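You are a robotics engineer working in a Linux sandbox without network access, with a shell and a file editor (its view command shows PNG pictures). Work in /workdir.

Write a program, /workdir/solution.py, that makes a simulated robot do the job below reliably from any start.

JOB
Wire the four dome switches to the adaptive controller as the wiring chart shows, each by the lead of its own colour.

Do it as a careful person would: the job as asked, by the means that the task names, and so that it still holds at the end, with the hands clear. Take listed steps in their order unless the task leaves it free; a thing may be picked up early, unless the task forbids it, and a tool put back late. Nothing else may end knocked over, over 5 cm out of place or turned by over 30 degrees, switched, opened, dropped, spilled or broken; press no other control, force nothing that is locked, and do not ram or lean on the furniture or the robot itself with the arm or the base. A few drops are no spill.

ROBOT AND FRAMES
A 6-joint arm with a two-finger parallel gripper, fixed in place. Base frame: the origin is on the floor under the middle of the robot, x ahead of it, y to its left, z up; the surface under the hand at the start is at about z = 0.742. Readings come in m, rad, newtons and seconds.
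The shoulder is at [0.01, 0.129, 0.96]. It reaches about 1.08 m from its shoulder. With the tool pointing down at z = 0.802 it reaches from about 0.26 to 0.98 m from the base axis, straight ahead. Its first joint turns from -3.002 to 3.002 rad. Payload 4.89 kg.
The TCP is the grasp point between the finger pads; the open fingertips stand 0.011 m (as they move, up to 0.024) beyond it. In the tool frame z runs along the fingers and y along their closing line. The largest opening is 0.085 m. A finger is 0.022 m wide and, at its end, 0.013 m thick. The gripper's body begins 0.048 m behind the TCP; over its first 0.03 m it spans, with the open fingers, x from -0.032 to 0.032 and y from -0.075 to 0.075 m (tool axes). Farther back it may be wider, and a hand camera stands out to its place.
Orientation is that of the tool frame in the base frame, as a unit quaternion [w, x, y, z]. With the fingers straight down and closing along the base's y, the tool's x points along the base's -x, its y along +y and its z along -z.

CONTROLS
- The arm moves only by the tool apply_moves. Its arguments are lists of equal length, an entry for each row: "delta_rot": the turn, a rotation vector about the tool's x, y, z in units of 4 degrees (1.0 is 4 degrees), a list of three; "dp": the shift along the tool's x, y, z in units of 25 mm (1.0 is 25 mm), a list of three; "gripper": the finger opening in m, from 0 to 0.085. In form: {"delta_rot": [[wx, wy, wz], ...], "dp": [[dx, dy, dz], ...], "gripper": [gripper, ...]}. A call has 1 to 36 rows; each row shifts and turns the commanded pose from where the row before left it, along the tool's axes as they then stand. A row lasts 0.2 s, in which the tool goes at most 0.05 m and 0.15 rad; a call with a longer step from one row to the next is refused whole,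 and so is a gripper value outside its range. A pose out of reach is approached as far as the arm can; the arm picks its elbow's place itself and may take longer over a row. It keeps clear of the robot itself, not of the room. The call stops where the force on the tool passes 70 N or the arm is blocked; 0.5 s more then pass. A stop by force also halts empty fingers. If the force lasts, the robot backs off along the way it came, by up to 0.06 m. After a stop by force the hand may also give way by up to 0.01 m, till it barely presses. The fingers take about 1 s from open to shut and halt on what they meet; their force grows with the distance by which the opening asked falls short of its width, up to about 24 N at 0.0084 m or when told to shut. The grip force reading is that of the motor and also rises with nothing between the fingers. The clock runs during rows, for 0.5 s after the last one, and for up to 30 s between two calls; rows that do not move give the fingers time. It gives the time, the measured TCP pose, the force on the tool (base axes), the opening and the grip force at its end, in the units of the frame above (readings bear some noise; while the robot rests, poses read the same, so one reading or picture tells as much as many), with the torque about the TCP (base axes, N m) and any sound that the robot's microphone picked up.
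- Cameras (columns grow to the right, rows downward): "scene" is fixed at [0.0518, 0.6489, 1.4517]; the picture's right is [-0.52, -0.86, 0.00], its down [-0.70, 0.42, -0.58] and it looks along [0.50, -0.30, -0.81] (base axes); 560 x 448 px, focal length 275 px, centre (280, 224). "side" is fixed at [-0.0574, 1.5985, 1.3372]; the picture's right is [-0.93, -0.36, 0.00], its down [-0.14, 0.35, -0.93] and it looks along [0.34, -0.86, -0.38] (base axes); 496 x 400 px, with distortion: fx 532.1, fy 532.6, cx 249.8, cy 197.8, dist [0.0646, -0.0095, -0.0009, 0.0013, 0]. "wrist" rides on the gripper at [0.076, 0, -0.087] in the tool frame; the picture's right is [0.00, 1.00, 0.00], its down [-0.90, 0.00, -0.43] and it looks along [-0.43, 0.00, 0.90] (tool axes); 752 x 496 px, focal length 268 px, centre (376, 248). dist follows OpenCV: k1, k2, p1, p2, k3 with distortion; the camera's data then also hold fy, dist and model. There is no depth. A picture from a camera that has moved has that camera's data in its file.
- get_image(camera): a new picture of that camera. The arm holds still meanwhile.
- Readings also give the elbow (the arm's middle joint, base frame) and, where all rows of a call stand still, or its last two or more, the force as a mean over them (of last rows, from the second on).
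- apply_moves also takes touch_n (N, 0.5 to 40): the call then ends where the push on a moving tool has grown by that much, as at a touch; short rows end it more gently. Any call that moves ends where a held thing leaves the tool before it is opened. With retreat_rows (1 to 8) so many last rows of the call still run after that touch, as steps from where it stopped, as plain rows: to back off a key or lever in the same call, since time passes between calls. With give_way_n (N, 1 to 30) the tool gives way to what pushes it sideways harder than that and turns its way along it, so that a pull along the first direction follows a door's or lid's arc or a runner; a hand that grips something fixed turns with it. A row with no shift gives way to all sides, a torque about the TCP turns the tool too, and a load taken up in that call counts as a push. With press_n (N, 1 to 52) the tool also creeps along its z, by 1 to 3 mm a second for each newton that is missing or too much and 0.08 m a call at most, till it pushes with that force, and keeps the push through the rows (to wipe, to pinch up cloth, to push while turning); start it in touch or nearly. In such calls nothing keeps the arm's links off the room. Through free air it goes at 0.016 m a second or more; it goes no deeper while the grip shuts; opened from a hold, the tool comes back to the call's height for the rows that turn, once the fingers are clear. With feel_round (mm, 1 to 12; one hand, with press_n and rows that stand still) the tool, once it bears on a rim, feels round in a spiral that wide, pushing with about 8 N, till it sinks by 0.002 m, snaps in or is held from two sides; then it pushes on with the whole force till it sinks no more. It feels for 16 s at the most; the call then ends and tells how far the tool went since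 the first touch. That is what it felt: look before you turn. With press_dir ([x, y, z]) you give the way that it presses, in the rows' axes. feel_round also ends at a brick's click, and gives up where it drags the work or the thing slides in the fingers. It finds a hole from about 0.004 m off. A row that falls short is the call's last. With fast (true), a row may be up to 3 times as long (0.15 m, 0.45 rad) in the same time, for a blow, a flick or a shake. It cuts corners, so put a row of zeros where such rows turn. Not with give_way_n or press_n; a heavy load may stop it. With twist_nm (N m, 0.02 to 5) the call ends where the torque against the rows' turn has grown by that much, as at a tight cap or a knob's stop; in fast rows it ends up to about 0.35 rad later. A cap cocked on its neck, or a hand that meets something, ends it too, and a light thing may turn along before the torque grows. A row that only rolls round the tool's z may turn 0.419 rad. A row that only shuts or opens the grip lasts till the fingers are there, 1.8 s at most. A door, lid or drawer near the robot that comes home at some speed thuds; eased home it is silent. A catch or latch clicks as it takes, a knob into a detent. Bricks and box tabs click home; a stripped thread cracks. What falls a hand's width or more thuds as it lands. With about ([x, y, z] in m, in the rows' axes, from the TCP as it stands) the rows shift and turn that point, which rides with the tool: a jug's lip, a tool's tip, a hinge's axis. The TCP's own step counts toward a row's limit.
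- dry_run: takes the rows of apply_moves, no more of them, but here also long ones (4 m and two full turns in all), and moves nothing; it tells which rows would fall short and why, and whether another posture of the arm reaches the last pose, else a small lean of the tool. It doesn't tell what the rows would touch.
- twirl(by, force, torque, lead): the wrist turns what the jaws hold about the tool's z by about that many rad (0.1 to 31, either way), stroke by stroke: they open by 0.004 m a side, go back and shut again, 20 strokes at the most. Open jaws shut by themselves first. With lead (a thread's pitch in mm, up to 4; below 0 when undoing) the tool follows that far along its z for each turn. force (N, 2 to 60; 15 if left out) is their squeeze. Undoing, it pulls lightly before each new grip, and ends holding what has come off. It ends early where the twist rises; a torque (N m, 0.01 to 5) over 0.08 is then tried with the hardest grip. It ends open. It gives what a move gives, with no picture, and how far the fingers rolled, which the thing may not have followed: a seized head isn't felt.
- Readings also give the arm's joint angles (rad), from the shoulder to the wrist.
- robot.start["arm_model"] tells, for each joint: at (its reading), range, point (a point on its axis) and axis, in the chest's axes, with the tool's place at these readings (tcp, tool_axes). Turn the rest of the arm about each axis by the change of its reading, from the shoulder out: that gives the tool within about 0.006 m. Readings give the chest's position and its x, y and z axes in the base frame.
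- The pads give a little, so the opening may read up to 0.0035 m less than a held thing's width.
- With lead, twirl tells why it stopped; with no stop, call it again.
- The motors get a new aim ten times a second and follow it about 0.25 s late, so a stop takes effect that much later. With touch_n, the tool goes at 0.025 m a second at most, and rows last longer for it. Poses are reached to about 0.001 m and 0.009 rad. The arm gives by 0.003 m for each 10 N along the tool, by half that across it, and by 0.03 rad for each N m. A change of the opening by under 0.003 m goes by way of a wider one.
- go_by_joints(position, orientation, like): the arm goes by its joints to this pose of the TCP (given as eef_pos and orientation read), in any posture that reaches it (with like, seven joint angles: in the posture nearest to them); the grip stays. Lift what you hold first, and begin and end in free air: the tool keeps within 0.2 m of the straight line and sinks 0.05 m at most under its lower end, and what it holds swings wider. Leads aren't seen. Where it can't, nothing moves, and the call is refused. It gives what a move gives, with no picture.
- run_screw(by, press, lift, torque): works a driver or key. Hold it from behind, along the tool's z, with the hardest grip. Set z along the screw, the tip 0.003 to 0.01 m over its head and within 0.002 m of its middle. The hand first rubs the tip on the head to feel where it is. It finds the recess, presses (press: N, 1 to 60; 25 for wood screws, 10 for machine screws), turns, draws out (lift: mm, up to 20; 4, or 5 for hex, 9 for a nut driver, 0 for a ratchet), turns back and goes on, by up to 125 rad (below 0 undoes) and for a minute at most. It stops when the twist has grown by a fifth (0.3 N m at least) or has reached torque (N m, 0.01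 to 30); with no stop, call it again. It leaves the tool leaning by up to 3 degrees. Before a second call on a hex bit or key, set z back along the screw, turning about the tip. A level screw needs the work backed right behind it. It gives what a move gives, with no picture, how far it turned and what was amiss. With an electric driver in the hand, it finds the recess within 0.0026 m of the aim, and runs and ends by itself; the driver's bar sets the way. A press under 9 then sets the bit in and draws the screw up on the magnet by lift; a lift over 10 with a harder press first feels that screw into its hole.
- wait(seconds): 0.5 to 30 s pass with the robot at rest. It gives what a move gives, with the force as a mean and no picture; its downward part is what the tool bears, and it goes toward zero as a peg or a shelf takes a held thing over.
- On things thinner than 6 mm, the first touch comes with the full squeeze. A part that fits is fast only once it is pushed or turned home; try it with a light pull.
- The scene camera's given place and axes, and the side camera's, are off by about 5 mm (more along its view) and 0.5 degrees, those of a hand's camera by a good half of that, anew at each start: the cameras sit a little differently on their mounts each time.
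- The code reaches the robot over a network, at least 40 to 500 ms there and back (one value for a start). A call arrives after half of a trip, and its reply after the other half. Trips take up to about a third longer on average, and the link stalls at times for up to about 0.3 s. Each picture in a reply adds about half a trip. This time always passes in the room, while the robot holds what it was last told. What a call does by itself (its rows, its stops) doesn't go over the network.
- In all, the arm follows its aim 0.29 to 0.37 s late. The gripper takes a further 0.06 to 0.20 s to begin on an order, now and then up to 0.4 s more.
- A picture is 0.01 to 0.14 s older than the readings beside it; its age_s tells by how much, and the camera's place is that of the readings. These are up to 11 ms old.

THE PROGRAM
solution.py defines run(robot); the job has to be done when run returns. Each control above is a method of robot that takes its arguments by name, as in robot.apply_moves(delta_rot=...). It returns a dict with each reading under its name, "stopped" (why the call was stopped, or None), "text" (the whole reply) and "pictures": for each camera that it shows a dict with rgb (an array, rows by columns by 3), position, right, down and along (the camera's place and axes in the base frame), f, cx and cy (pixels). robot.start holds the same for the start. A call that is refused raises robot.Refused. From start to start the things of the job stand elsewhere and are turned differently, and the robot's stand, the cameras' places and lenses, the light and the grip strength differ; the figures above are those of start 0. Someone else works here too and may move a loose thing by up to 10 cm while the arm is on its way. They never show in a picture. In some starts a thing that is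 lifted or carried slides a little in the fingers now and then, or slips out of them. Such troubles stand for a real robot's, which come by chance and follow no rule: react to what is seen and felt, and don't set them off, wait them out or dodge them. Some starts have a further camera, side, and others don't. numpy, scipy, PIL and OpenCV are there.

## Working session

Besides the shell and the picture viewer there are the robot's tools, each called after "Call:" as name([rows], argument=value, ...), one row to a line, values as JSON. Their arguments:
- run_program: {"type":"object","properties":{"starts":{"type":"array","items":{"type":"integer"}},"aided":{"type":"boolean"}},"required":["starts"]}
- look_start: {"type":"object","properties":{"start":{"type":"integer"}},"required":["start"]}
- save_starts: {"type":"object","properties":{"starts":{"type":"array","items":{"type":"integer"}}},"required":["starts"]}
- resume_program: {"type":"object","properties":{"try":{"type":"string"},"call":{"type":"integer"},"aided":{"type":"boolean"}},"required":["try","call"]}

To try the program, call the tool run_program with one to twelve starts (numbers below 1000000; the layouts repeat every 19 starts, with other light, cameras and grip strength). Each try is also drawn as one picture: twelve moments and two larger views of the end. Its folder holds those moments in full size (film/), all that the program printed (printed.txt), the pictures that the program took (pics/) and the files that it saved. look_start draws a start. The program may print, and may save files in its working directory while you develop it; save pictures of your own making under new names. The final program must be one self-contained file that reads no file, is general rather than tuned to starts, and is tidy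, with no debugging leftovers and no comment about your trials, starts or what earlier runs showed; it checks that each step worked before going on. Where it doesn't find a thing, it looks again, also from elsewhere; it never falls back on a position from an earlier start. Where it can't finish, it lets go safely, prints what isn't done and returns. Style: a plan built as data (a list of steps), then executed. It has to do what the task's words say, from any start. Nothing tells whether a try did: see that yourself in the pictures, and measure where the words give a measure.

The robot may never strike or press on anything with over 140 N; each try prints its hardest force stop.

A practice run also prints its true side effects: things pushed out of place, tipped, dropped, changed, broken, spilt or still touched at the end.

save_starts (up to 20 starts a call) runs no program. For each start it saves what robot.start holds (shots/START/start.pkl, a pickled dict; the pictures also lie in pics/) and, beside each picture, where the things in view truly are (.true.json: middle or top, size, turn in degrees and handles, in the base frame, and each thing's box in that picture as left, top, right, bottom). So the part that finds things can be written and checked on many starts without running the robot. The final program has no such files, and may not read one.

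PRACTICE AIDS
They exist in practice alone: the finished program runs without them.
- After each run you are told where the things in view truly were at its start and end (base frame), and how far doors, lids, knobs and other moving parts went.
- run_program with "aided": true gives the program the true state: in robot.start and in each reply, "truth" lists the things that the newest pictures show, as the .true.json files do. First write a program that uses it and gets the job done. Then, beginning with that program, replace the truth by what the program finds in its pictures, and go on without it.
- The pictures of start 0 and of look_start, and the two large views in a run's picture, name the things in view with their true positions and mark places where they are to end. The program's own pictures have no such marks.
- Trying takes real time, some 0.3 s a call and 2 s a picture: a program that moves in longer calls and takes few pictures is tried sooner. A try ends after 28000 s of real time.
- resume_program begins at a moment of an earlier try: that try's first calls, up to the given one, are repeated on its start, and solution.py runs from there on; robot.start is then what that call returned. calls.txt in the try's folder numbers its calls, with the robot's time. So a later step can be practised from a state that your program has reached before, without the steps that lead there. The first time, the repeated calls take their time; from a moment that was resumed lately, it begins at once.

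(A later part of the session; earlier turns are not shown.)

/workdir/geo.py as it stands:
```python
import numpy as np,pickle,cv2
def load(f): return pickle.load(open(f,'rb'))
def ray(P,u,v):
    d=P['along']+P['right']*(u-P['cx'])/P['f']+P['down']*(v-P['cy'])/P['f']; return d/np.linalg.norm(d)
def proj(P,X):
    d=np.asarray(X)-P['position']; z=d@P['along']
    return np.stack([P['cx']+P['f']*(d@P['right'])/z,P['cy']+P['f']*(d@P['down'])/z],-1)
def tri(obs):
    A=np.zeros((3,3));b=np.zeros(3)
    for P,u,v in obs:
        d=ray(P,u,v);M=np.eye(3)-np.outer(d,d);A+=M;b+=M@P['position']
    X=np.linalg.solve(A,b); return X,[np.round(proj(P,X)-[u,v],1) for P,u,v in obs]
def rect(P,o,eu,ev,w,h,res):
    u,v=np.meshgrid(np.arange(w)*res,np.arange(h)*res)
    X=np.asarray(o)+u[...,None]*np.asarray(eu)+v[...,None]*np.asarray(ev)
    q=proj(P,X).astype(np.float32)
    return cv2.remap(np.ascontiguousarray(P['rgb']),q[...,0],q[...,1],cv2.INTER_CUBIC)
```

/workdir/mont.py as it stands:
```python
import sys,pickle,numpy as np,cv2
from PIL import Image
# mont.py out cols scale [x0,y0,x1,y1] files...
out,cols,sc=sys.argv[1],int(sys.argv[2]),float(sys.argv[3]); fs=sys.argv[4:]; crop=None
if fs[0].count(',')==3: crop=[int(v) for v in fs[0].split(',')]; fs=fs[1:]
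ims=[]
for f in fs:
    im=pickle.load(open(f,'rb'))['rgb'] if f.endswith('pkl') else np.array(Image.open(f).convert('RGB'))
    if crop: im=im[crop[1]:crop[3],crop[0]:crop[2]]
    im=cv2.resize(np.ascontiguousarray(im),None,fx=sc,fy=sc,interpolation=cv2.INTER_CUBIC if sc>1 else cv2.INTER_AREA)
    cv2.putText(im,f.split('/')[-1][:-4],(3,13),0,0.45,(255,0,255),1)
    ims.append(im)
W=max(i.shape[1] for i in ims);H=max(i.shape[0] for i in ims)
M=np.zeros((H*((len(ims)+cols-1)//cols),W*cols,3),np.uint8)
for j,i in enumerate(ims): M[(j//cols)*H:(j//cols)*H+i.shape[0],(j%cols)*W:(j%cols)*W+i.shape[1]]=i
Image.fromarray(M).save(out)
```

Call:
run_program(starts=[0])

```text
start 0: the program ran to its end; ended at 97 s after 49 calls; force stops 0; side effects: none; picture: runs/004_start0/film.png
truly, at the start (base frame, m): green lead middle [0.38, 0.595, 0.744]; green plug middle [0.349, 0.786, 0.748], turned -76.0 degrees; green plug middle [0.411, 0.403, 0.748], turned -83.0 degrees; red lead middle [0.286, 0.594, 0.744]; red plug middle [0.261, 0.786, 0.748], turned -93.0 degrees; red plug middle [0.312, 0.402, 0.748], turned -94.0 degrees; blue lead middle [0.329, 0.525, 0.744]; blue plug middle [0.323, 0.72, 0.748], turned -100.0 degrees; blue plug middle [0.316, 0.333, 0.748], turned -65.0 degrees; yellow lead middle [0.421, 0.509, 0.744]; yellow plug middle [0.412, 0.703, 0.748], turned -111.0 degrees; yellow plug middle [0.429, 0.315, 0.748], turned -64.0 degrees; encoder roller middle [0.506, 0.197, 0.76], turned -90.0 degrees; blue screwdriver middle [0.335, 0.19, 0.757], turned 0.0 degrees; encoder roller middle [0.506, 0.146, 0.76], turned -90.0 degrees; brass idler roller middle [0.5, 0.095, 0.76], turned -90.0 degrees
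truly, at the end (base frame, m): green lead middle [0.38, 0.595, 0.744]; green plug middle [0.349, 0.786, 0.748], turned -76.0 degrees; green plug middle [0.411, 0.403, 0.748], turned -83.0 degrees; red lead middle [0.286, 0.594, 0.744]; red plug middle [0.261, 0.786, 0.748], turned -93.0 degrees; red plug middle [0.312, 0.402, 0.748], turned -94.0 degrees; blue lead middle [0.329, 0.525, 0.744]; blue plug middle [0.323, 0.72, 0.748], turned -100.0 degrees; blue plug middle [0.316, 0.333, 0.748], turned -65.0 degrees; yellow lead middle [0.421, 0.509, 0.744]; yellow plug middle [0.412, 0.703, 0.748], turned -111.0 degrees; yellow plug middle [0.429, 0.315, 0.748], turned -64.0 degrees; encoder roller middle [0.506, 0.197, 0.76], turned -90.0 degrees; blue screwdriver middle [0.335, 0.19, 0.757], turned 0.0 degrees; encoder roller middle [0.506, 0.146, 0.76], turned -90.0 degrees; roller rest middle [0.512, 0.105, 0.751], turned -90.0 degrees
.0, 1.0, -0.001] [0.2, 0.1, 0.1] [-0.34, -0.02, 0.17] 32.2 
[0, 0, -1] [ 1.4  1.2 -1. ] [-0.002, 0.0, 1.0, -0.001] [-0.5, -0.7, 0.4] [0.16, 0.13, 0.01] 33.7 
[2, 0, 0] [ 3.6  1.1 -1. ] [-0.002, 0.0, 1.0, -0.001] [-0.1, 0.2, -1.2] [0.19, 0.06, 0.15] 35.2 
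[2, 0, 0] [ 4.9  1.  -0.9] [-0.002, 0.0, 1.0, -0.001] [0.2, 0.2, -0.8] [-0.15, 0.02, 0.06] 36.7 
[2, 0, 0] [ 7.2  1.  -1. ] [-0.002, 0.0, 1.0, -0.001] [-0.3, 0.5, -0.7] [-0.03, -0.09, 0.02] 38.2 
[-2, 0, 0] [ 5.4  1.3 -1. ] [-0.002, 0.0, 1.0, -0.001] [0.9, 0.9, -0.6] [-0.18, 0.5, -0.09] 39.7 
[-2, 0, 0] [ 3.1  1.5 -1.3] [-0.002, 0.0, 1.0, -0.001] [0.2, 0.0, 0.6] [-0.15, -0.32, -0.11] 41.1 
[-2, 0, 0] [ 1.9  1.2 -0.9] [-0.002, 0.0, 1.0, -0.001] [0.1, 0.2, 0.1] [-0.11, -0.08, 0.2] 42.6 
[0, 100, 0] [  1.2 101.9  -1.7] [0.0, 0.001, 1.0, 0.0] [0.5, -0.6, -0.4] [-0.08, 0.46, -0.14] 44.5 
[0, 0, 0] [  1.2 101.9  -1.7] [0.0, 0.001, 1.0, 0.0] [0.2, 0.8, 0.9] [-0.09, -0.05, 0.1] 45.9 
[0, 0, 0] [  1.2 101.9  -1.7] [0.0, 0.001, 1.0, 0.0] [0.8, 0.1, 0.1] [0.1, -0.04, 0.09] 47.4 
[0, -100, 0] [ 0.6  2.1 -0.3] [0.0, 0.001, 1.0, 0.0] [0.6, 0.4, 0.4] [0.06, -0.75, -0.13] 49.2 
[0, 0, 0] [ 0.6  2.2 -0.3] [0.0, 0.001, 1.0, 0.0] [-0.2, 0.5, -0.2] [-0.03, 0.08, -0.14] 50.7 
[0, 0, -20] [  1.7   1.  -20.8] [0.0, 0.0, 1.0, 0.0] [0.9, 0.2, -0.8] None 53.5 
[0, 0, 20] [ 1.7  1.2 -1.3] [0.0, 0.001, 1.0, 0.0] [-0.2, 0.2, -0.9] None 56.4 
[0, 0, -20] [  1.4   1.  -20.6] [0.0, 0.0, 1.0, 0.0] [0.4, -1.1, -0.7] None 59.3 
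[0, 0, 20] [ 1.6  0.9 -0.7] [0.0, 0.0, 1.0, 0.0] [-1.2, -0.5, 0.3] None 62.1 
[0, 0, -20] [  1.4   0.9 -20.7] [0.0, 0.0, 1.0, 0.0] [0.8, -0.1, -1.1] None 65.0 
[0, 0, 20] [ 1.3  1.1 -0.9] [0.0, 0.001, 1.0, 0.0] [-0.2, -0.4, 0.5] None 67.9 
[0, 0, -20] [  1.7   0.4 -20. ] [0.0, 0.001, 1.0, 0.0] [1.1, -0.8, -0.3] None 70.7 
[0, 0, 20] [ 1.   0.9 -1.4] [0.0, 0.0, 1.0, 0.0] [0.5, 0.3, 0.2] None 73.6 
[0, 0, -20] [  1.1   1.  -20.9] [0.0, 0.001, 1.0, 0.0] [-0.4, -1.2, 0.2] None 76.5 
[0, 0, 20] [ 0.8  0.5 -1.2] [0.0, 0.001, 1.0, 0.0] [-0.2, 0.3, 0.1] None 79.3 
[20, 0, 0] [21.1  0.6 -0.9] [0.0, 0.001, 1.0, 0.0] [0.2, -0.1, -0.5] None 82.2 
[-20, 0, 0] [ 1.   1.3 -1.1] [0.0, 0.0, 1.0, 0.0] [-0.3, 0.6, 0.0] None 85.0 
[20, 0, 0] [21.5  0.8 -0.9] [0.0, 0.0, 1.0, 0.0] [0.6, 0.1, -0.4] None 87.9 
[-20, 0, 0] [ 1.5  0.6 -1.1] [0.0, 0.0, 1.0, 0.0] [0.0, -0.5, -1.1] None 90.8 
[20, 0, 0] [21.1  0.7 -0.7] [0.0, 0.0, 1.0, 0.0] [0.0, -0.1, 1.0] None 93.6 
[-20, 0, 0] [ 1.3  1.  -0.8] [0.0, 0.0, 1.0, 0.0] [0.1, -0.5, 0.3] None 96.5
```

```bash
cd /workdir; cat $(ls -d runs/* | tail -1)/printed.txt | head -32
```

```text
rows 10 real 2.1 clock 2.9 err [-1.7 -1.2  1. ] [-0.002  0.004  0.   ] F [0.0, 0.5, 0.0] w 0.0201 0.1 None []
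[0, 0, 0] [0.  0.  0.1] [-0.002, 0.0, 1.0, -0.001] [0.0, -0.6, 0.0] [0.03, 0.08, -0.26] 4.3 
[0, 0, 0] [0.  0.  0.1] [-0.002, 0.0, 1.0, -0.001] [0.2, -0.1, -0.1] [0.16, 0.01, -0.34] 5.8 
[0, 0, 0] [0.  0.  0.1] [-0.002, 0.0, 1.0, -0.001] [0.7, 0.5, 0.3] [-0.01, -0.23, -0.13] 7.3 
[0, 0.3, 0] [0.  0.  0.1] [-0.002, 0.0, 1.0, -0.001] [0.1, 0.7, 0.3] [0.11, 0.06, 0.25] 8.8 
[0, 0.3, 0] [0.8 1.  0.2] [-0.002, 0.0, 1.0, -0.001] [0.4, 0.1, 0.2] [-0.01, 0.06, -0.57] 10.2 
[0, 0.3, 0] [1.1 1.6 0. ] [-0.002, 0.0, 1.0, -0.001] [1.1, -0.2, -0.7] [0.07, 0.32, 0.25] 11.7 
[0, 0.3, 0] [1.1 1.6 0. ] [-0.002, 0.0, 1.0, -0.001] [-0.4, -0.8, 1.1] [-0.22, 0.01, 0.11] 13.2 
[0, 0.3, 0] [1.1 1.6 0. ] [-0.002, 0.0, 1.0, -0.001] [0.0, 0.8, 0.1] [0.05, -0.14, -0.33] 14.6 
[0, -0.3, 0] [1.1 1.6 0. ] [-0.002, 0.0, 1.0, -0.001] [-0.3, 0.1, 0.3] [-0.06, 0.15, 0.0] 16.1 
[0, -0.3, 0] [1.1 1.6 0. ] [-0.002, 0.0, 1.0, -0.001] [-0.4, 0.3, -0.2] [0.15, 0.07, 0.18] 17.6 
[0, -0.3, 0] [ 0.9  1.6 -0.4] [-0.002, 0.0, 1.0, -0.001] [0.5, 1.5, -0.3] [0.08, -0.1, 0.1] 19.1 
[0, -0.3, 0] [ 0.9  1.6 -0.4] [-0.002, 0.0, 1.0, -0.001] [0.3, -0.5, 0.3] [0.21, -0.05, 0.31] 20.5 
[0, -0.3, 0] [ 0.7  1.2 -1.5] [-0.002, 0.0, 1.0, -0.001] [-0.7, -0.5, -0.8] [0.08, 0.12, 0.29] 22.0 
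[0, 0, 1] [0.9 1.4 0.2] [-0.002, 0.0, 1.0, -0.001] [0.9, 0.6, 1.1] [0.05, 0.16, 0.25] 23.4 
[0, 0, 1] [1.9 0.8 1.2] [-0.002, 0.0, 1.0, -0.001] [0.3, -0.2, -0.5] [0.21, -0.1, 0.01] 24.9 
[0, 0, 1] [1.8 0.7 2.2] [-0.002, 0.0, 1.0, -0.001] [0.4, -0.4, 0.7] [0.17, 0.04, 0.24] 26.4 
[0, 0, 1] [1.8 0.7 3.2] [-0.002, 0.0, 1.0, -0.001] [-0.4, 0.0, -0.3] [0.02, -0.16, -0.24] 27.8 
[0, 0, -1] [1.3 1.1 2.7] [-0.002, 0.0, 1.0, -0.001] [-0.1, -1.0, -0.7] [-0.21, -0.09, -0.13] 29.3 
[0, 0, -1] [1.1 0.9 1.7] [-0.002, 0.0, 1.0, -0.001] [0.8, 0.1, 0.0] [-0.04, -0.32, 0.17] 30.7 
[0, 0, -1] [1.2 1.  0.6] [-0.002, 0.0, 1.0, -0.001] [0.2, 0.1, 0.1] [-0.34, -0.02, 0.17] 32.2 
[0, 0, -1] [ 1.4  1.2 -1. ] [-0.002, 0.0, 1.0, -0.001] [-0.5, -0.7, 0.4] [0.16, 0.13, 0.01] 33.7 
[2, 0, 0] [ 3.6  1.1 -1. ] [-0.002, 0.0, 1.0, -0.001] [-0.1, 0.2, -1.2] [0.19, 0.06, 0.15] 35.2 
[2, 0, 0] [ 4.9  1.  -0.9] [-0.002, 0.0, 1.0, -0.001] [0.2, 0.2, -0.8] [-0.15, 0.02, 0.06] 36.7 
[2, 0, 0] [ 7.2  1.  -1. ] [-0.002, 0.0, 1.0, -0.001] [-0.3, 0.5, -0.7] [-0.03, -0.09, 0.02] 38.2 
[-2, 0, 0] [ 5.4  1.3 -1. ] [-0.002, 0.0, 1.0, -0.001] [0.9, 0.9, -0.6] [-0.18, 0.5, -0.09] 39.7 
[-2, 0, 0] [ 3.1  1.5 -1.3] [-0.002, 0.0, 1.0, -0.001] [0.2, 0.0, 0.6] [-0.15, -0.32, -0.11] 41.1 
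[-2, 0, 0] [ 1.9  1.2 -0.9] [-0.002, 0.0, 1.0, -0.001] [0.1, 0.2, 0.1] [-0.11, -0.08, 0.2] 42.6 
[0, 100, 0] [  1.2 101.9  -1.7] [0.0, 0.001, 1.0, 0.0] [0.5, -0.6, -0.4] [-0.08, 0.46, -0.14] 44.5 
[0, 0, 0] [  1.2 101.9  -1.7] [0.0, 0.001, 1.0, 0.0] [0.2, 0.8, 0.9] [-0.09, -0.05, 0.1] 45.9 
[0, 0, 0] [  1.2 101.9  -1.7] [0.0, 0.001, 1.0, 0.0] [0.8, 0.1, 0.1] [0.1, -0.04, 0.09] 47.4 
[0, -100, 0] [ 0.6  2.1 -0.3] [0.0, 0.001, 1.0, 0.0] [0.6, 0.4, 0.4] [0.06, -0.75, -0.13] 49.2 
```

```bash
cd /workdir; cat > base.py <<'EOF'
import numpy as np, cv2, pickle, time
from scipy.spatial.transform import Rotation as Rot
def quat_R(q): return Rot.from_quat([q[1],q[2],q[3],q[0]]).as_matrix()
def tool_R(yaw,pitch=0.0):
    """yaw: heading of the tool's -x; pitch>0 swings the fingers towards that heading."""
    return Rot.from_euler('z',yaw).as_matrix()@Rot.from_euler('y',-pitch).as_matrix()@np.diag([-1.,1,-1])
class Arm:
    def __init__(s,robot):
        s.robot=robot; s.take(robot.start); s.grip=0.085; s.cp=s.p.copy(); s.cR=s.R.copy()
    def take(s,r):
        s.r=r; s.p=np.array(r['eef_pos'],float); s.R=quat_R(r['orientation']); return r
    def move(s,way,step=0.04,turn=0.14,still=0,**kw):
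        p,R=s.cp.copy(),s.cR.copy(); p0=p.copy(); rows=[]
        for w in way:
            q,Q=np.array(w[0],float),w[1]
            if len(w)>2: s.grip=w[2]
            rv=Rot.from_matrix(R.T@Q).as_rotvec()
            n=max(1,int(np.ceil(max(np.linalg.norm(q-p)/step,np.linalg.norm(rv)/turn))))
            d=(q-p)/n
            for i in range(n):
                rows.append((list(rv/n/np.radians(4)),list(R.T@d/0.025),s.grip))
                R=R@Rot.from_rotvec(rv/n).as_matrix()
            p=q
        rows+=[([0,0,0],[0,0,0],s.grip)]*still
        for k in range(0,len(rows),36):
            c=rows[k:k+36]
            t=time.time()
            r=s.take(s.robot.apply_moves(delta_rot=[[float(v) for v in x[0]] for x in c],dp=[[float(v) for v in x[1]] for x in c],gripper=[float(x[2]) for x in c],**kw))
            print('rows',len(c),'t',r['clock'],'p',r['eef_pos'],'err',np.round((s.p-p)*1000,1),np.round(Rot.from_matrix(s.R@R.T).as_rotvec(),3),'F',r.get('mean force',r['wrist_force']),r['wrist_torque'],'w',r['gripper_width'],r['grip_force'],r['stopped'],[l for l in r['text'].split('\n') if 'sound' in l or 'hear' in l or 'click' in l])
            if r['stopped']: break
        s.cp,s.cR=p,R
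        if r['stopped']:
            d=(p-p0)/max(1e-9,np.linalg.norm(p-p0)); s.cp=p0+d*((s.p-p0)@d)
        return r
    def pic(s,name,cam='wrist'):
        r=s.robot.get_image(camera=cam); P=dict(r['pictures'][cam]); P['tcp']=s.p.copy(); P['R']=s.R.copy(); P['truth']=r.get('truth'); P['w']=s.r['gripper_width']
        pickle.dump(P,open(name+'.pkl','wb')); return P
EOF
cat base.py > solution.py; cat >> solution.py <<'EOF'
def run(robot):
    a=Arm(robot)
    R=tool_R(-np.pi/2)
    for x,y,g in [(0.38,0.30,0.03),(0.38,0.30,0.0),(0.38,0.30,0.02),(0.429,0.315,0.03),(0.429,0.315,0.02),(0.437,0.345,0.02),(0.447,0.345,0.02),(0.437,0.52,0.02),(0.447,0.52,0.02)]:
        a.move([(a.cp*[1,1,0]+[0,0,0.84],a.cR),([x,y,0.84],R,g),([x,y,0.80],R,g)],still=2)
        print('probe',x,y,g)
        a.move([([x,y,0.755],R)],step=0.003,touch_n=3)
        a.move([(a.cp,R)],still=2)
        a.pic(f'side{int(x*1000)}_{int(y*1000)}_{int(g*1000)}','side')
EOF
```

```text
(no output)
```

Call:
run_program(starts=[0], aided=true)

```text
start 0: the program ran to its end; ended at 64 s after 36 calls; force stops 0; side effects: none; picture: runs/005_start0/film.png
truly, at the start (base frame, m): green lead middle [0.38, 0.595, 0.744]; green plug middle [0.349, 0.786, 0.748], turned -76.0 degrees; green plug middle [0.411, 0.403, 0.748], turned -83.0 degrees; red lead middle [0.286, 0.594, 0.744]; red plug middle [0.261, 0.786, 0.748], turned -93.0 degrees; red plug middle [0.312, 0.402, 0.748], turned -94.0 degrees; blue lead middle [0.329, 0.525, 0.744]; blue plug middle [0.323, 0.72, 0.748], turned -100.0 degrees; blue plug middle [0.316, 0.333, 0.748], turned -65.0 degrees; yellow lead middle [0.421, 0.509, 0.744]; yellow plug middle [0.412, 0.703, 0.748], turned -111.0 degrees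; yellow plug middle [0.429, 0.315, 0.748], turned -64.0 degrees; encoder roller middle [0.506, 0.197, 0.76], turned -90.0 degrees; blue screwdriver middle [0.335, 0.19, 0.757], turned 0.0 degrees; encoder roller middle [0.506, 0.146, 0.76], turned -90.0 degrees; brass idler roller middle [0.5, 0.095, 0.76], turned -90.0 degrees
truly, at the end (base frame, m): green lead middle [0.38, 0.595, 0.744]; green plug middle [0.349, 0.786, 0.748], turned -76.0 degrees; green plug middle [0.411, 0.403, 0.748], turned -83.0 degrees; red lead middle [0.286, 0.594, 0.744]; red plug middle [0.261, 0.786, 0.748], turned -93.0 degrees; red plug middle [0.312, 0.402, 0.748], turned -94.0 degrees; blue lead middle [0.329, 0.525, 0.744]; blue plug middle [0.323, 0.72, 0.748], turned -100.0 degrees; blue plug middle [0.316, 0.333, 0.748], turned -65.0 degrees; yellow lead middle [0.421, 0.509, 0.744]; yellow plug middle [0.412, 0.703, 0.748], turned -111.0 degrees; yellow plug middle [0.429, 0.315, 0.748], turned -64.0 degrees; wiring chart middle [0.72, 0.57, 0.875], turned -98.0 degrees; green arcade button middle [0.464, 0.841, 0.759], turned 90.0 degrees; encoder roller middle [0.506, 0.197, 0.76], turned -90.0 degrees; white arcade button middle [0.527, 0.841, 0.759], turned 90.0 degrees
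-0.004 -0.003] F [-0.43, 0.15, -0.12] [0.01, 0.0, 0.0] w 0.0201 0.1 None []
rows 6 t 42.5 p [0.4371, 0.3455, 0.8008] err [0.1 0.5 0.8] [ 0.001 -0.004 -0.003] F [0.21, 0.8, -0.12] [0.01, 0.0, -0.02] w 0.0201 0.1 None []
probe 0.437 0.345 0.02
rows 16 t 44.8 p [0.4364, 0.3447, 0.7843] err [-0.6 -0.3 29.3] [ 0.003 -0.006 -0.003] F [-0.9, -0.6, -0.1] [-0.02, 0.03, 0.02] w 0.0201 0.0 stopped in row 8: the force on the tool changed by as much as was asked; the commanded pose now lies on the row's line, as far along as the tool got []
rows 3 t 46.2 p [0.4365, 0.3448, 0.7845] err [-0.5 -0.2  0.2] [ 0.001 -0.004 -0.003] F [-0.05, -0.03, -0.25] [0.02, -0.02, -0.02] w 0.0201 0.2 None []
rows 6 t 48.6 p [0.4464, 0.3461, 0.8007] err [-0.6  1.1  0.7] [ 0.001 -0.004 -0.003] F [0.49, 0.33, -0.3] [0.0, -0.04, 0.0] w 0.0201 0.1 None []
probe 0.447 0.345 0.02
rows 16 t 50.3 p [0.4467, 0.3455, 0.7926] err [-0.3  0.5 37.6] [ 0.003 -0.006 -0.001] F [-0.2, -0.4, -0.3] [0.02, 0.0, 0.02] w 0.0201 0.2 stopped in row 5: the force on the tool changed by as much as was asked; the commanded pose now lies on the row's line, as far along as the tool got []
rows 3 t 51.8 p [0.4469, 0.3455, 0.7927] err [-0.1  0.5  0.1] [ 0.001 -0.004 -0.003] F [-0.02, 0.01, 0.13] [-0.05, 0.02, 0.01] w 0.0201 0.1 None []
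rows 10 t 54.9 p [0.4359, 0.5181, 0.8005] err [-1.1 -1.9  0.5] [ 0.001 -0.004 -0.003] F [0.15, 0.5, -0.69] [0.02, 0.01, 0.01] w 0.0201 0.1 None []
probe 0.437 0.52 0.02
rows 16 t 56.7 p [0.4365, 0.519, 0.7913] err [-0.5 -1.  36.3] [ 0.003 -0.006 -0.003] F [-1.1, -0.7, 0.0] [0.0, 0.01, -0.01] w 0.0201 0.1 stopped in row 6: the force on the tool changed by as much as was asked; the commanded pose now lies on the row's line, as far along as the tool got []
rows 3 t 58.1 p [0.4365, 0.519, 0.7914] err [-0.5 -1.   0.1] [ 0.001 -0.004 -0.003] F [0.08, 0.27, 0.0] [0.02, 0.0, 0.01] w 0.0201 0.0 None []
rows 6 t 60.5 p [0.4489, 0.5214, 0.7997] err [ 1.9  1.4 -0.3] [ 0.001 -0.004 -0.003] F [-0.58, 0.87, -0.04] [0.02, 0.0, -0.02] w 0.0194 0.0 None []
probe 0.447 0.52 0.02
rows 16 t 62.2 p [0.4475, 0.5212, 0.7911] err [ 0.5  1.2 36.1] [ 0.003 -0.006 -0.003] F [-0.9, -0.4, -0.1] [0.05, -0.02, 0.03] w 0.0199 0.1 stopped in row 5: the force on the tool changed by as much as was asked; the commanded pose now lies on the row's line, as far along as the tool got []
rows 3 t 63.7 p [0.4476, 0.5211, 0.7912] err [0.6 1.1 0.1] [ 0.001 -0.004 -0.003] F [0.06, -0.08, 0.27] [0.02, -0.04, -0.01] w 0.0199 0.0 None []
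```

```bash
cd /workdir; grep -A2 probe $(ls -d runs/* | tail -1)/printed.txt | cut -c1-175
```

```text
probe 0.38 0.3 0.03
rows 16 t 8.8 p [0.38, 0.2992, 0.7655] err [ 0.  -0.8 10.5] [-0.003 -0.    -0.003] F [0.0, 0.3, -0.3] [-0.02, -0.03, -0.02] w 0.0305 0.1 stopped in row 15: the force on the to
rows 3 t 10.3 p [0.38, 0.2992, 0.7655] err [ 0.  -0.8  0. ] [-0.003 -0.    -0.003] F [0.12, 0.06, 0.29] [0.02, 0.03, 0.02] w 0.0305 0.0 None []
--
probe 0.38 0.3 0.0
rows 16 t 17.2 p [0.38, 0.3, 0.7659] err [ 0.   0.  10.9] [ 0.    -0.003 -0.004] F [0.1, 0.3, -1.0] [0.02, 0.02, 0.0] w 0.0 19.2 stopped in row 15: the force on the tool chang
rows 3 t 18.7 p [0.38, 0.3, 0.7659] err [0. 0. 0.] [ 0.001 -0.004 -0.004] F [0.45, 0.03, 0.17] [0.01, 0.04, 0.03] w 0.0 19.8 None []
--
probe 0.38 0.3 0.02
rows 16 t 25.2 p [0.3802, 0.3002, 0.7661] err [ 0.2  0.2 11.1] [ 0.    -0.003 -0.004] F [-0.3, -1.1, 1.4] [-0.03, 0.0, 0.03] w 0.0198 0.1 stopped in row 15: the force on the t
rows 3 t 26.6 p [0.3802, 0.3002, 0.7662] err [0.2 0.2 0.1] [ 0.001 -0.004 -0.004] F [-0.06, -0.12, 0.3] [-0.01, 0.01, -0.01] w 0.0198 0.1 None []
--
probe 0.429 0.315 0.03
rows 16 t 31.8 p [0.4289, 0.3151, 0.7788] err [-0.1  0.1 23.8] [ 0.    -0.003 -0.003] F [-0.4, 0.9, -0.1] [-0.03, -0.02, 0.03] w 0.0297 0.2 stopped in row 10: the force on the
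rows 3 t 33.3 p [0.4289, 0.3151, 0.7789] err [-0.1  0.1  0.1] [ 0.     0.    -0.003] F [0.04, 0.28, 0.07] [-0.01, -0.03, -0.02] w 0.0297 0.0 None []
--
probe 0.429 0.315 0.02
rows 16 t 38.7 p [0.4289, 0.3149, 0.78] err [-0.1 -0.1 25. ] [ 0.003 -0.006 -0.003] F [0.2, 0.1, 0.3] [-0.03, 0.0, 0.01] w 0.0201 0.1 stopped in row 9: the force on the tool c
rows 3 t 40.2 p [0.429, 0.3149, 0.7802] err [ 0.  -0.1  0.2] [ 0.001 -0.004 -0.003] F [-0.43, 0.15, -0.12] [0.01, 0.0, 0.0] w 0.0201 0.1 None []
--
probe 0.437 0.345 0.02
rows 16 t 44.8 p [0.4364, 0.3447, 0.7843] err [-0.6 -0.3 29.3] [ 0.003 -0.006 -0.003] F [-0.9, -0.6, -0.1] [-0.02, 0.03, 0.02] w 0.0201 0.0 stopped in row 8: the force on the 
rows 3 t 46.2 p [0.4365, 0.3448, 0.7845] err [-0.5 -0.2  0.2] [ 0.001 -0.004 -0.003] F [-0.05, -0.03, -0.25] [0.02, -0.02, -0.02] w 0.0201 0.2 None []
--
probe 0.447 0.345 0.02
rows 16 t 50.3 p [0.4467, 0.3455, 0.7926] err [-0.3  0.5 37.6] [ 0.003 -0.006 -0.001] F [-0.2, -0.4, -0.3] [0.02, 0.0, 0.02] w 0.0201 0.2 stopped in row 5: the force on the to
rows 3 t 51.8 p [0.4469, 0.3455, 0.7927] err [-0.1  0.5  0.1] [ 0.001 -0.004 -0.003] F [-0.02, 0.01, 0.13] [-0.05, 0.02, 0.01] w 0.0201 0.1 None []
--
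probe 0.437 0.52 0.02
rows 16 t 56.7 p [0.4365, 0.519, 0.7913] err [-0.5 -1.  36.3] [ 0.003 -0.006 -0.003] F [-1.1, -0.7, 0.0] [0.0, 0.01, -0.01] w 0.0201 0.1 stopped in row 6: the force on the too
rows 3 t 58.1 p [0.4365, 0.519, 0.7914] err [-0.5 -1.   0.1] [ 0.001 -0.004 -0.003] F [0.08, 0.27, 0.0] [0.02, 0.0, 0.01] w 0.0201 0.0 None []
--
probe 0.447 0.52 0.02
rows 16 t 62.2 p [0.4475, 0.5212, 0.7911] err [ 0.5  1.2 36.1] [ 0.003 -0.006 -0.003] F [-0.9, -0.4, -0.1] [0.05, -0.02, 0.03] w 0.0199 0.1 stopped in row 5: the force on the 
rows 3 t 63.7 p [0.4476, 0.5211, 0.7912] err [0.6 1.1 0.1] [ 0.001 -0.004 -0.003] F [0.06, -0.08, 0.27] [0.02, -0.04, -0.01] w 0.0199 0.0 None []
```

```bash
cd /workdir; R=runs/005_start0; python3 mont.py v/m.png 3 4 140,110,290,260 $R/side429_315_20.pkl $R/side437_345_20.pkl $R/side447_345_20.pkl  $R/side437_520_20.pkl $R/side447_520_20.pkl $R/side380_300_20.pkl; cat $R/printed.txt | grep -c . ; ls $R/film
```

```text
36
00_0s.png
01_5s.png
02_11s.png
03_17s.png
04_25s.png
05_32s.png
06_39s.png
07_45s.png
08_50s.png
09_57s.png
10_62s.png
11_64s.png
```

View /workdir/v/m.png

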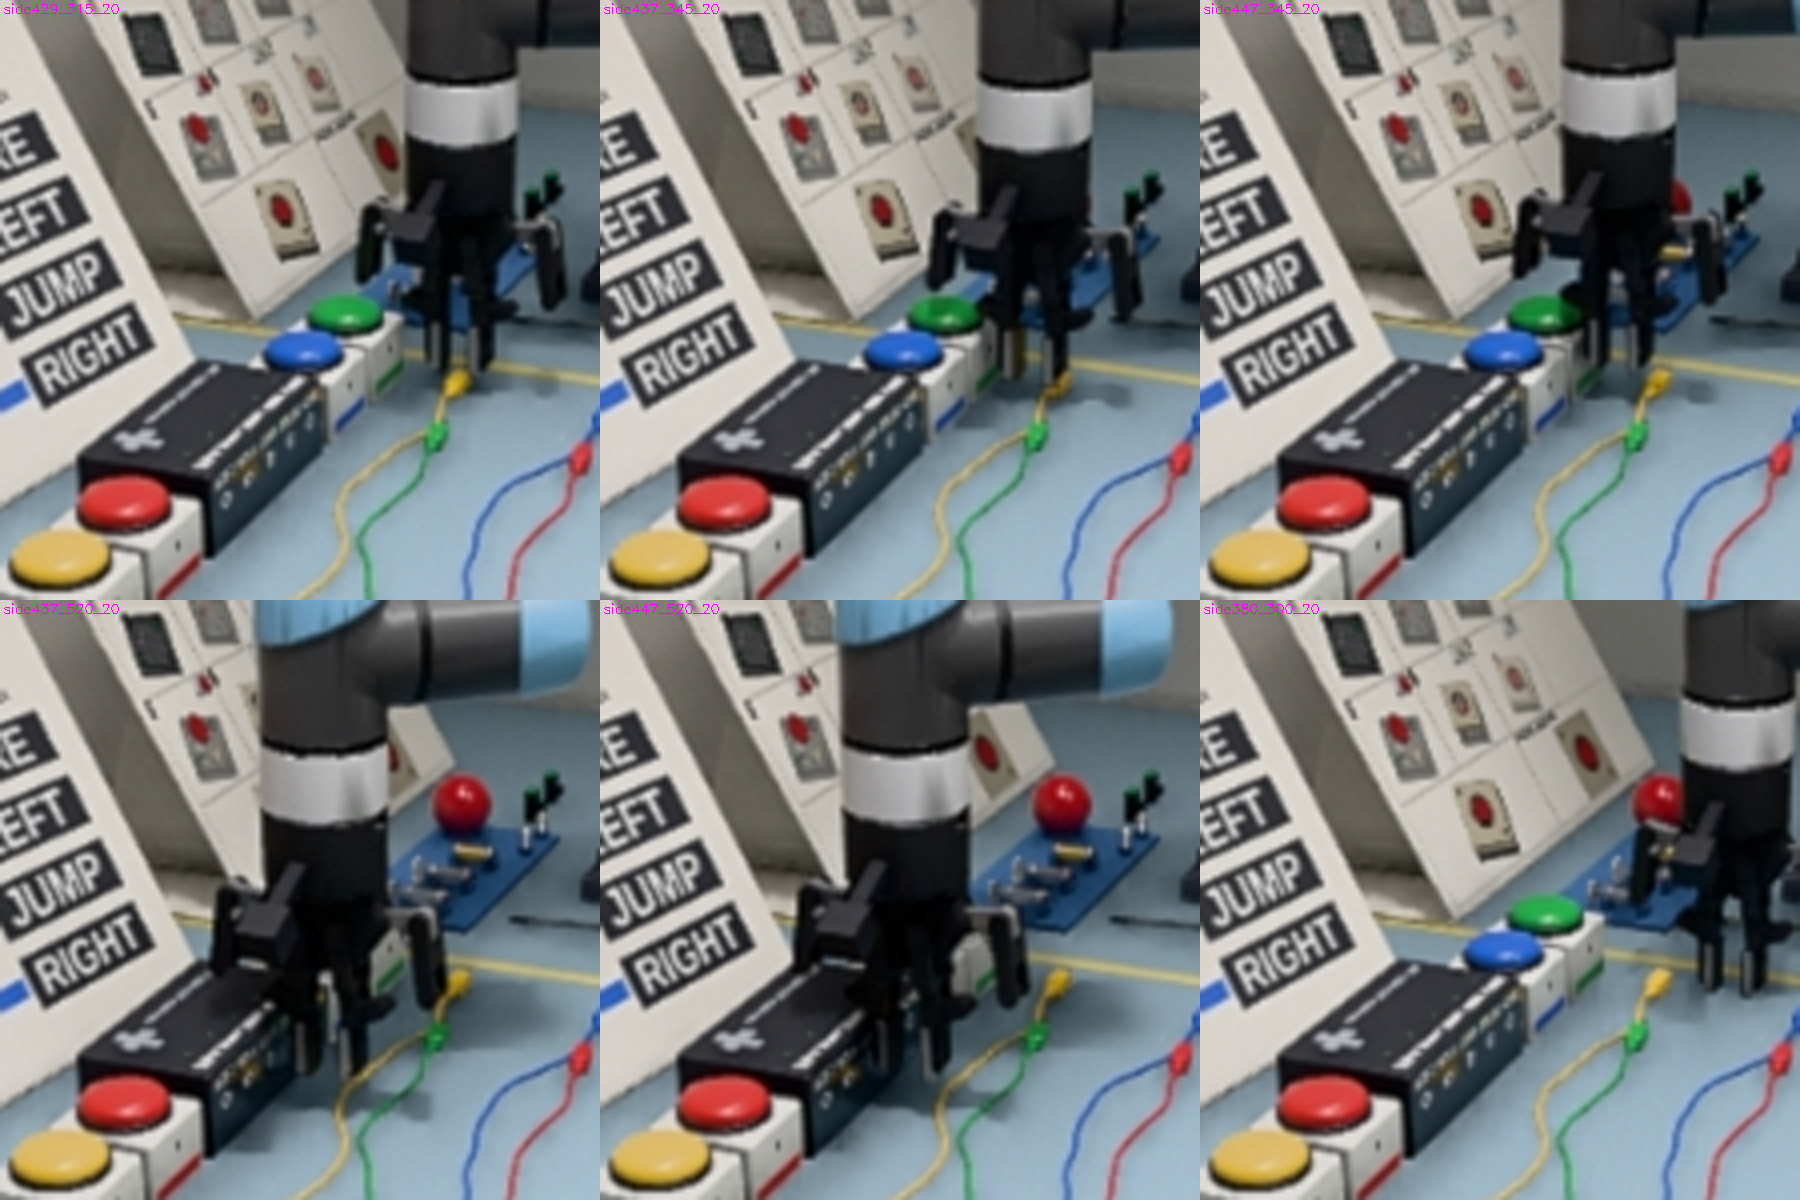

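```bash
cd /workdir; cat base.py > solution.py; cat >> solution.py <<'EOF'
import io,contextlib
def run(robot):
    a=Arm(robot); out=[]
    with contextlib.redirect_stdout(io.StringIO()):
      for yaw,pit,g in [(-np.pi/2,0,0.02),(-np.pi/2,0,0.035),(0,0,0.012),(0,0.3,0.012)]:
        R=tool_R(yaw,pit)
        a.move([(a.cp*[1,1,0]+[0,0,0.85],a.cR),([0.39,0.524,0.85],R,g)],still=2)
        for z in (0.812,0.80,0.79,0.785,0.78,0.775,0.770):
            x0=0.39 if yaw else 0.44
            a.move([([x0,0.524,a.cp[2]],R),([x0,0.524,z],R)],still=1)
            r=a.move([([0.475,0.524,z],R)],step=0.004,touch_n=3)
            p=a.p.copy()
            r=a.move([(a.cp+[0.0015,0,0],R)],still=3)
            out.append(f"{yaw:.1f} {pit} {g} {z} {p} {r['mean force']} {r['wrist_torque']}")
            if z==0.775: a.pic(f'side{len(out)}','side')
        a.move([([x0,0.524,a.cp[2]],R)])
    print('\n'.join(out))
EOF
```

```text
(no output)
```

Call:
run_program(starts=[0], aided=true)

```text
start 0: the program ran to its end; ended at 183 s after 96 calls; force stops 0; side effects: none; picture: runs/006_start0/film.png
truly, at the start (base frame, m): green lead middle [0.38, 0.595, 0.744]; green plug middle [0.349, 0.786, 0.748], turned -76.0 degrees; green plug middle [0.411, 0.403, 0.748], turned -83.0 degrees; red lead middle [0.286, 0.594, 0.744]; red plug middle [0.261, 0.786, 0.748], turned -93.0 degrees; red plug middle [0.312, 0.402, 0.748], turned -94.0 degrees; blue lead middle [0.329, 0.525, 0.744]; blue plug middle [0.323, 0.72, 0.748], turned -100.0 degrees; blue plug middle [0.316, 0.333, 0.748], turned -65.0 degrees; yellow lead middle [0.421, 0.509, 0.744]; yellow plug middle [0.412, 0.703, 0.748], turned -111.0 degrees; yellow plug middle [0.429, 0.315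, 0.748], turned -64.0 degrees; encoder roller middle [0.506, 0.197, 0.76], turned -90.0 degrees; blue screwdriver middle [0.335, 0.19, 0.757], turned 0.0 degrees; encoder roller middle [0.506, 0.146, 0.76], turned -90.0 degrees; brass idler roller middle [0.5, 0.095, 0.76], turned -90.0 degrees
truly, at the end (base frame, m): green lead middle [0.38, 0.595, 0.744]; green plug middle [0.349, 0.786, 0.748], turned -76.0 degrees; green plug middle [0.411, 0.403, 0.748], turned -83.0 degrees; red lead middle [0.286, 0.594, 0.744]; red plug middle [0.261, 0.786, 0.748], turned -93.0 degrees; red plug middle [0.312, 0.402, 0.748], turned -94.0 degrees; blue lead middle [0.329, 0.525, 0.744]; blue plug middle [0.323, 0.72, 0.748], turned -100.0 degrees; blue plug middle [0.316, 0.333, 0.748], turned -65.0 degrees; yellow lead middle [0.419, 0.509, 0.744]; yellow plug middle [0.412, 0.703, 0.748], turned -88.0 degrees; wiring chart middle [0.72, 0.57, 0.875], turned -98.0 degrees; green arcade button middle [0.464, 0.841, 0.759], turned 90.0 degrees; white arcade button middle [0.527, 0.841, 0.759], turned 90.0 degrees; encoder roller middle [0.506, 0.197, 0.76], turned -90.0 degrees; blue screwdriver middle [0.335, 0.19, 0.757], turned 0.0 degrees
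-1.6 0 0.02 0.812 [0.4517 0.5235 0.812 ] [-2.46, -1.2, 0.55] [-0.02, 0.03, -0.03]
-1.6 0 0.02 0.8 [0.4486 0.5245 0.7995] [-2.21, 1.2, 0.13] [0.01, -0.01, 0.08]
-1.6 0 0.02 0.79 [0.4304 0.5238 0.7909] [-0.89, -0.25, 1.0] [0.01, -0.08, -0.02]
-1.6 0 0.02 0.785 [0.4262 0.5243 0.7849] [-3.86, -0.95, 0.52] [0.01, -0.06, -0.07]
-1.6 0 0.02 0.78 [0.4264 0.5235 0.7791] [-2.64, 0.28, -0.91] [0.07, -0.04, -0.03]
-1.6 0 0.02 0.775 [0.4264 0.5247 0.7754] [-3.63, -0.99, 0.89] [-0.04, -0.09, -0.02]
-1.6 0 0.02 0.77 [0.4266 0.5245 0.7705] [-2.53, 1.59, 0.05] [-0.01, -0.08, 0.08]
-1.6 0 0.035 0.812 [0.4439 0.5242 0.8126] [-2.19, 0.31, 0.66] [0.01, 0.05, 0.03]
-1.6 0 0.035 0.8 [0.4413 0.5249 0.8   ] [-2.68, 1.4, -0.09] [-0.01, -0.01, 0.07]
-1.6 0 0.035 0.79 [0.4415 0.5242 0.7903] [-3.38, -1.33, 0.29] [0.0, 0.03, -0.03]
-1.6 0 0.035 0.785 [0.4211 0.5243 0.7857] [-1.99, -0.35, 1.23] [0.02, -0.07, -0.03]
-1.6 0 0.035 0.78 [0.4181 0.5233 0.7798] [-3.61, -0.74, 0.3] [0.03, -0.08, -0.05]
-1.6 0 0.035 0.775 [0.4181 0.5235 0.7741] [-3.16, -0.57, -1.04] [-0.01, 0.02, -0.03]
-1.6 0 0.035 0.77 [0.4179 0.5247 0.7704] [-3.52, -1.38, 0.56] [0.02, -0.11, -0.08]
0.0 0 0.012 0.812 [0.4629 0.5239 0.8119] [-3.72, -0.95, 0.75] [0.02, 0.05, 0.0]
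0.0 0 0.012 0.8 [0.4629 0.5238 0.8011] [-2.3, 1.16, 0.12] [0.01, 0.03, 0.04]
0.0 0 0.012 0.79 [0.4628 0.5242 0.7905] [-6.17, 0.01, 0.91] [0.01, 0.0, -0.01]
0.0 0 0.012 0.785 [0.463  0.5242 0.7855] [-2.7, 0.99, 0.11] [0.03, 0.02, 0.01]
0.0 0 0.012 0.78 [0.4546 0.5238 0.7802] [-4.26, -0.62, 0.88] [0.0, -0.08, -0.04]
0.0 0 0.012 0.775 [0.4542 0.5232 0.7753] [-4.2, -1.02, 0.59] [0.04, -0.08, 0.01]
0.0 0 0.012 0.77 [0.454  0.5239 0.7706] [-4.05, -0.95, 0.37] [0.03, -0.1, 0.0]
0.0 0.3 0.012 0.812 [0.4562 0.5237 0.8125] [-3.63, -1.0, 0.78] [-0.03, 0.07, -0.03]
0.0 0.3 0.012 0.8 [0.4563 0.524  0.8006] [-3.96, -1.11, 0.44] [-0.03, 0.07, -0.03]
0.0 0.3 0.012 0.79 [0.4564 0.5239 0.7898] [-3.93, -0.64, 0.14] [-0.01, 0.08, -0.05]
0.0 0.3 0.012 0.785 [0.4565 0.5233 0.7863] [-3.76, -0.93, 0.81] [-0.01, 0.07, -0.04]
0.0 0.3 0.012 0.78 [0.4565 0.5233 0.7811] [-3.51, -0.68, 0.8] [-0.02, 0.07, -0.05]
0.0 0.3 0.012 0.775 [0.4563 0.5238 0.7766] [-3.96, -0.93, 0.65] [0.04, 0.04, -0.02]
0.0 0.3 0.012 0.77 [0.4563 0.5242 0.7716] [-2.52, 1.37, -0.02] [0.06, 0.04, -0.01]
```

```bash
cd /workdir; cat > cal0.py <<'EOF'
from geo import *
from scipy.optimize import least_squares
from scipy.spatial.transform import Rotation as Rot
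from PIL import Image
R='runs/003_start0/'
Ps=[load(R+f'j{k}.pkl') for k in range(8)]
off=np.array([0.191,0.121,0.06,0.03,0,-0.03,-0.06,-0.121,-0.191])
J=np.array([[0.475,0.523+o,0.777] for o in off])
res=0.00025;N=48
yy,xx=np.mgrid[-24:25,-24:25]*res*1000; rr=np.hypot(xx,yy)
Tc=cv2.GaussianBlur(((rr>2.2)&(rr<5)).astype(np.float32),(0,0),1.5); Ts=cv2.GaussianBlur((rr>2.2).astype(np.float32),(0,0),1.5)
obs=[];rows=[]
for k,P in enumerate(Ps):
    row=[]
    for j,X in enumerate(J):
        im=rect(P,X+[0,N*res,N*res],[0,-1,0],[0,0,-1],2*N+1,2*N+1,res)
        g=im.astype(np.float32).mean(2)
        m=cv2.matchTemplate(g,Tc if 2<=j<=6 else Ts,cv2.TM_CCOEFF_NORMED)
        _,s,_,(u,v)=cv2.minMaxLoc(m)
        im=im.copy()
        if s>0.75 and 0<u<m.shape[1]-1 and 0<v<m.shape[0]-1:
            du=(m[v,u-1]-m[v,u+1])/(2*(m[v,u-1]-2*m[v,u]+m[v,u+1]));dv=(m[v-1,u]-m[v+1,u])/(2*(m[v-1,u]-2*m[v,u]+m[v+1,u]))
            Y=X+[0,(N-24-u-du)*res,(N-24-v-dv)*res]
            obs.append((k,j,proj(P,Y))); cv2.circle(im,(u+24,v+24),1,(255,0,0),-1)
        cv2.putText(im,'%.2f'%s,(0,10),0,0.35,(255,0,255))
        row.append(im)
    rows.append(np.hstack(row))
Image.fromarray(np.vstack(rows)).save('v/m.png')
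def fix(P,c):
    B=np.stack([P['right'],P['down'],P['along']],1); B2=B@Rot.from_rotvec(c[3:6]).as_matrix()
    return dict(P,position=P['position']+B@c[:3],right=B2[:,0],down=B2[:,1],along=B2[:,2])
def f(x):
    Q=[fix(P,x[:6]) for P in Ps]; X=x[6:].reshape(9,3)
    return np.concatenate([proj(Q[k],X[j])-q for k,j,q in obs]+[x[:3]/0.003*0.2,x[3:6]/0.005*0.2])
s=least_squares(f,np.r_[np.zeros(6),J.ravel()],loss='soft_l1',f_scale=0.5,x_scale=0.001)
print(np.round(s.x[:6],4));print(np.round(s.x[6:].reshape(9,3),4));print(np.std(s.fun))
C=np.linalg.inv(s.jac.T@s.jac)*0.2**2; print(np.round(np.sqrt(np.diag(C))[:9],4))
for k in range(8): print(k,[(j,*np.round(s.fun[2*i:2*i+2],1).tolist()) for i,(kk,j,q) in enumerate(obs) if kk==k])
EOF
python3 cal0.py
```

```text
[ 0.0005 -0.0026  0.0029  0.0036  0.0025  0.0029]
[[0.4732 0.7165 0.7738]
 [0.4734 0.6465 0.7738]
 [0.4734 0.5845 0.774 ]
 [0.4735 0.5545 0.7739]
 [0.4736 0.5245 0.7739]
 [0.4736 0.4944 0.774 ]
 [0.4736 0.4644 0.774 ]
 [0.4731 0.4025 0.7741]
 [0.4729 0.3327 0.7741]]
0.15704070505898968
[0.0001 0.0002 0.0001 0.0005 0.0005 0.0003 0.0002 0.0001 0.0002]
0 [(0, 0.2, 0.1), (1, 0.1, 0.2), (2, 0.2, 0.0), (3, 0.2, 0.1), (4, 0.1, 0.3), (5, -0.0, 0.2), (6, 0.0, 0.1), (7, -0.1, 0.0), (8, -0.3, -0.2)]
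1 [(0, 0.1, -0.1), (1, 0.0, -0.1), (3, 0.3, -0.1), (4, 0.3, -0.1), (5, 0.3, -0.1), (6, 0.4, -0.1), (7, 0.3, 0.0), (8, 0.3, -0.1)]
2 [(2, -0.2, -0.1), (3, -0.2, 0.0), (4, -0.2, 0.1), (7, -0.1, -0.1)]
3 [(1, 0.2, -0.2), (4, 0.1, -0.2), (5, -0.1, -0.2), (6, -0.2, -0.2)]
4 [(0, -0.0, 0.1), (1, -0.0, 0.2), (2, 0.1, 0.0), (3, 0.0, 0.0), (4, 0.1, 0.0), (5, 0.1, 0.1), (6, 0.1, -0.0)]
5 [(2, 0.2, 0.0), (3, 0.1, 0.1), (4, 0.0, 0.1), (5, -0.0, 0.1), (6, -0.0, 0.3), (7, 0.1, 0.3), (8, -0.0, 0.3)]
6 [(4, 0.0, -0.2), (5, -0.1, -0.1), (6, -0.2, -0.1), (7, -0.2, -0.1), (8, -0.2, -0.1)]
7 [(0, -0.2, -0.2), (1, -0.2, -0.1), (2, -0.1, 0.0), (3, -0.2, 0.0), (4, -0.3, 0.1)]
```

View /workdir/v/m.png

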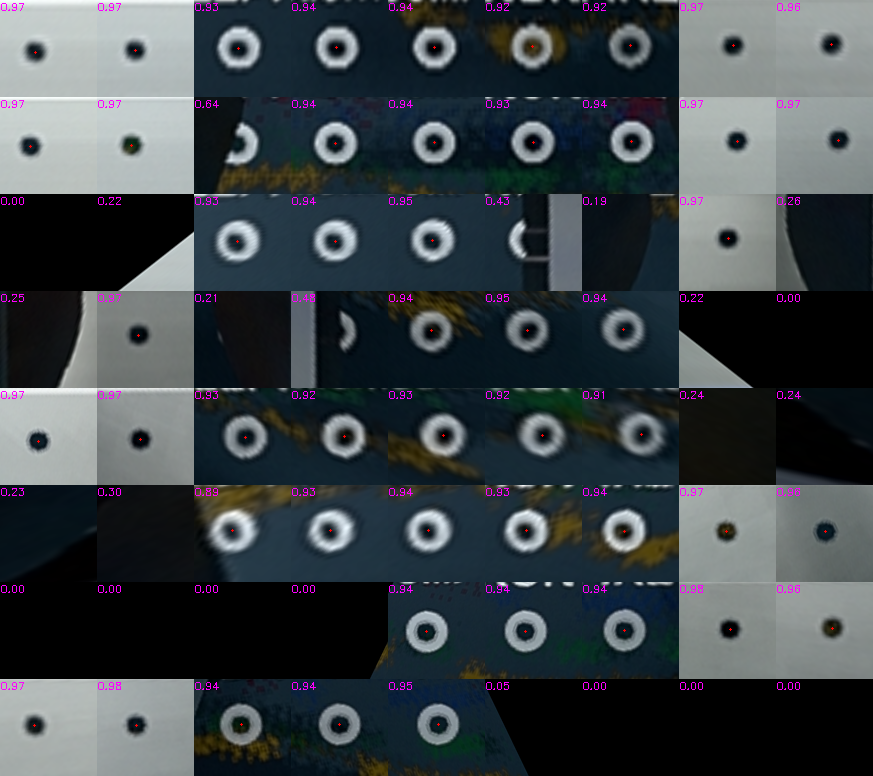

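```bash
cd /workdir; cat >> geo.py <<'EOF'
from scipy.spatial.transform import Rotation as Rot
C0=np.array([0.0005,-0.0026,0.0029,0.0036,0.0025,0.0029])
def fix(P,c=C0):
    B=np.stack([P['right'],P['down'],P['along']],1); B2=B@Rot.from_rotvec(c[3:6]).as_matrix()
    return dict(P,position=P['position']+B@c[:3],right=B2[:,0],down=B2[:,1],along=B2[:,2])
EOF
python3 - <<'EOF'
from geo import *
from PIL import Image
rows=[]
for n in ['p0','p2']:
    P=fix(load(f'runs/003_start0/{n}.pkl'))
    im=rect(P,[0.429+0.012,0.315+0.04,0.748],[0,-1,0],[-1,0,0],800,240,1e-4)
    for k in range(0,800,10): cv2.line(im,(k,234 if k%50 else 226 if k%100 else 215),(k,250),(255,0,255),1)
    for k in range(0,240,10): cv2.line(im,(0,k),(6 if k%60 else 16,k),(255,0,255),1)
    rows.append(im)
Image.fromarray(np.vstack(rows)).save('v/m.png')
EOF
cat base.py > solution.py; cat >> solution.py <<'EOF'
def run(robot):
    a=Arm(robot)
    def T(r): print([(t['centre'],t['yaw'],t['tilt']) for t in r['truth'] if 'yellow plug' in t['name']])
    R=tool_R(np.pi/2)
    c=np.array([0.412,0.703-0.002,0.0])
    a.move([(c+[0,0,0.82],R,0.022)],still=2); a.pic('a0')
    a.move([(c+[0,0,0.775],R)],still=1)
    a.move([(c+[0,0,0.760],R)],step=0.003,touch_n=3)
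    a.move([(a.cp+[0,0,0.001],R)],still=1); a.pic('a1')
    a.move([(a.cp,R,0.0)],still=3); a.pic('a2')
    a.move([(c+[0,0,0.81],R)],still=2); a.pic('a3')
    R=tool_R(0)
    a.move([([0.43,0.7165,0.81],R),([0.43,0.7165,0.793],R)],still=2); P=a.pic('a4'); T(P)
    a.move([([0.444,0.7165,0.793],R)],step=0.005,still=2); P=a.pic('a5'); T(P)
    for i in range(20):
        r=a.move([(a.cp+[0.001,0,0],R)],still=3)
        if r['mean force'][0]<-16: break
    P=a.pic('a6'); T(P); print(r['text'])
EOF
```

```text
(no output)
```

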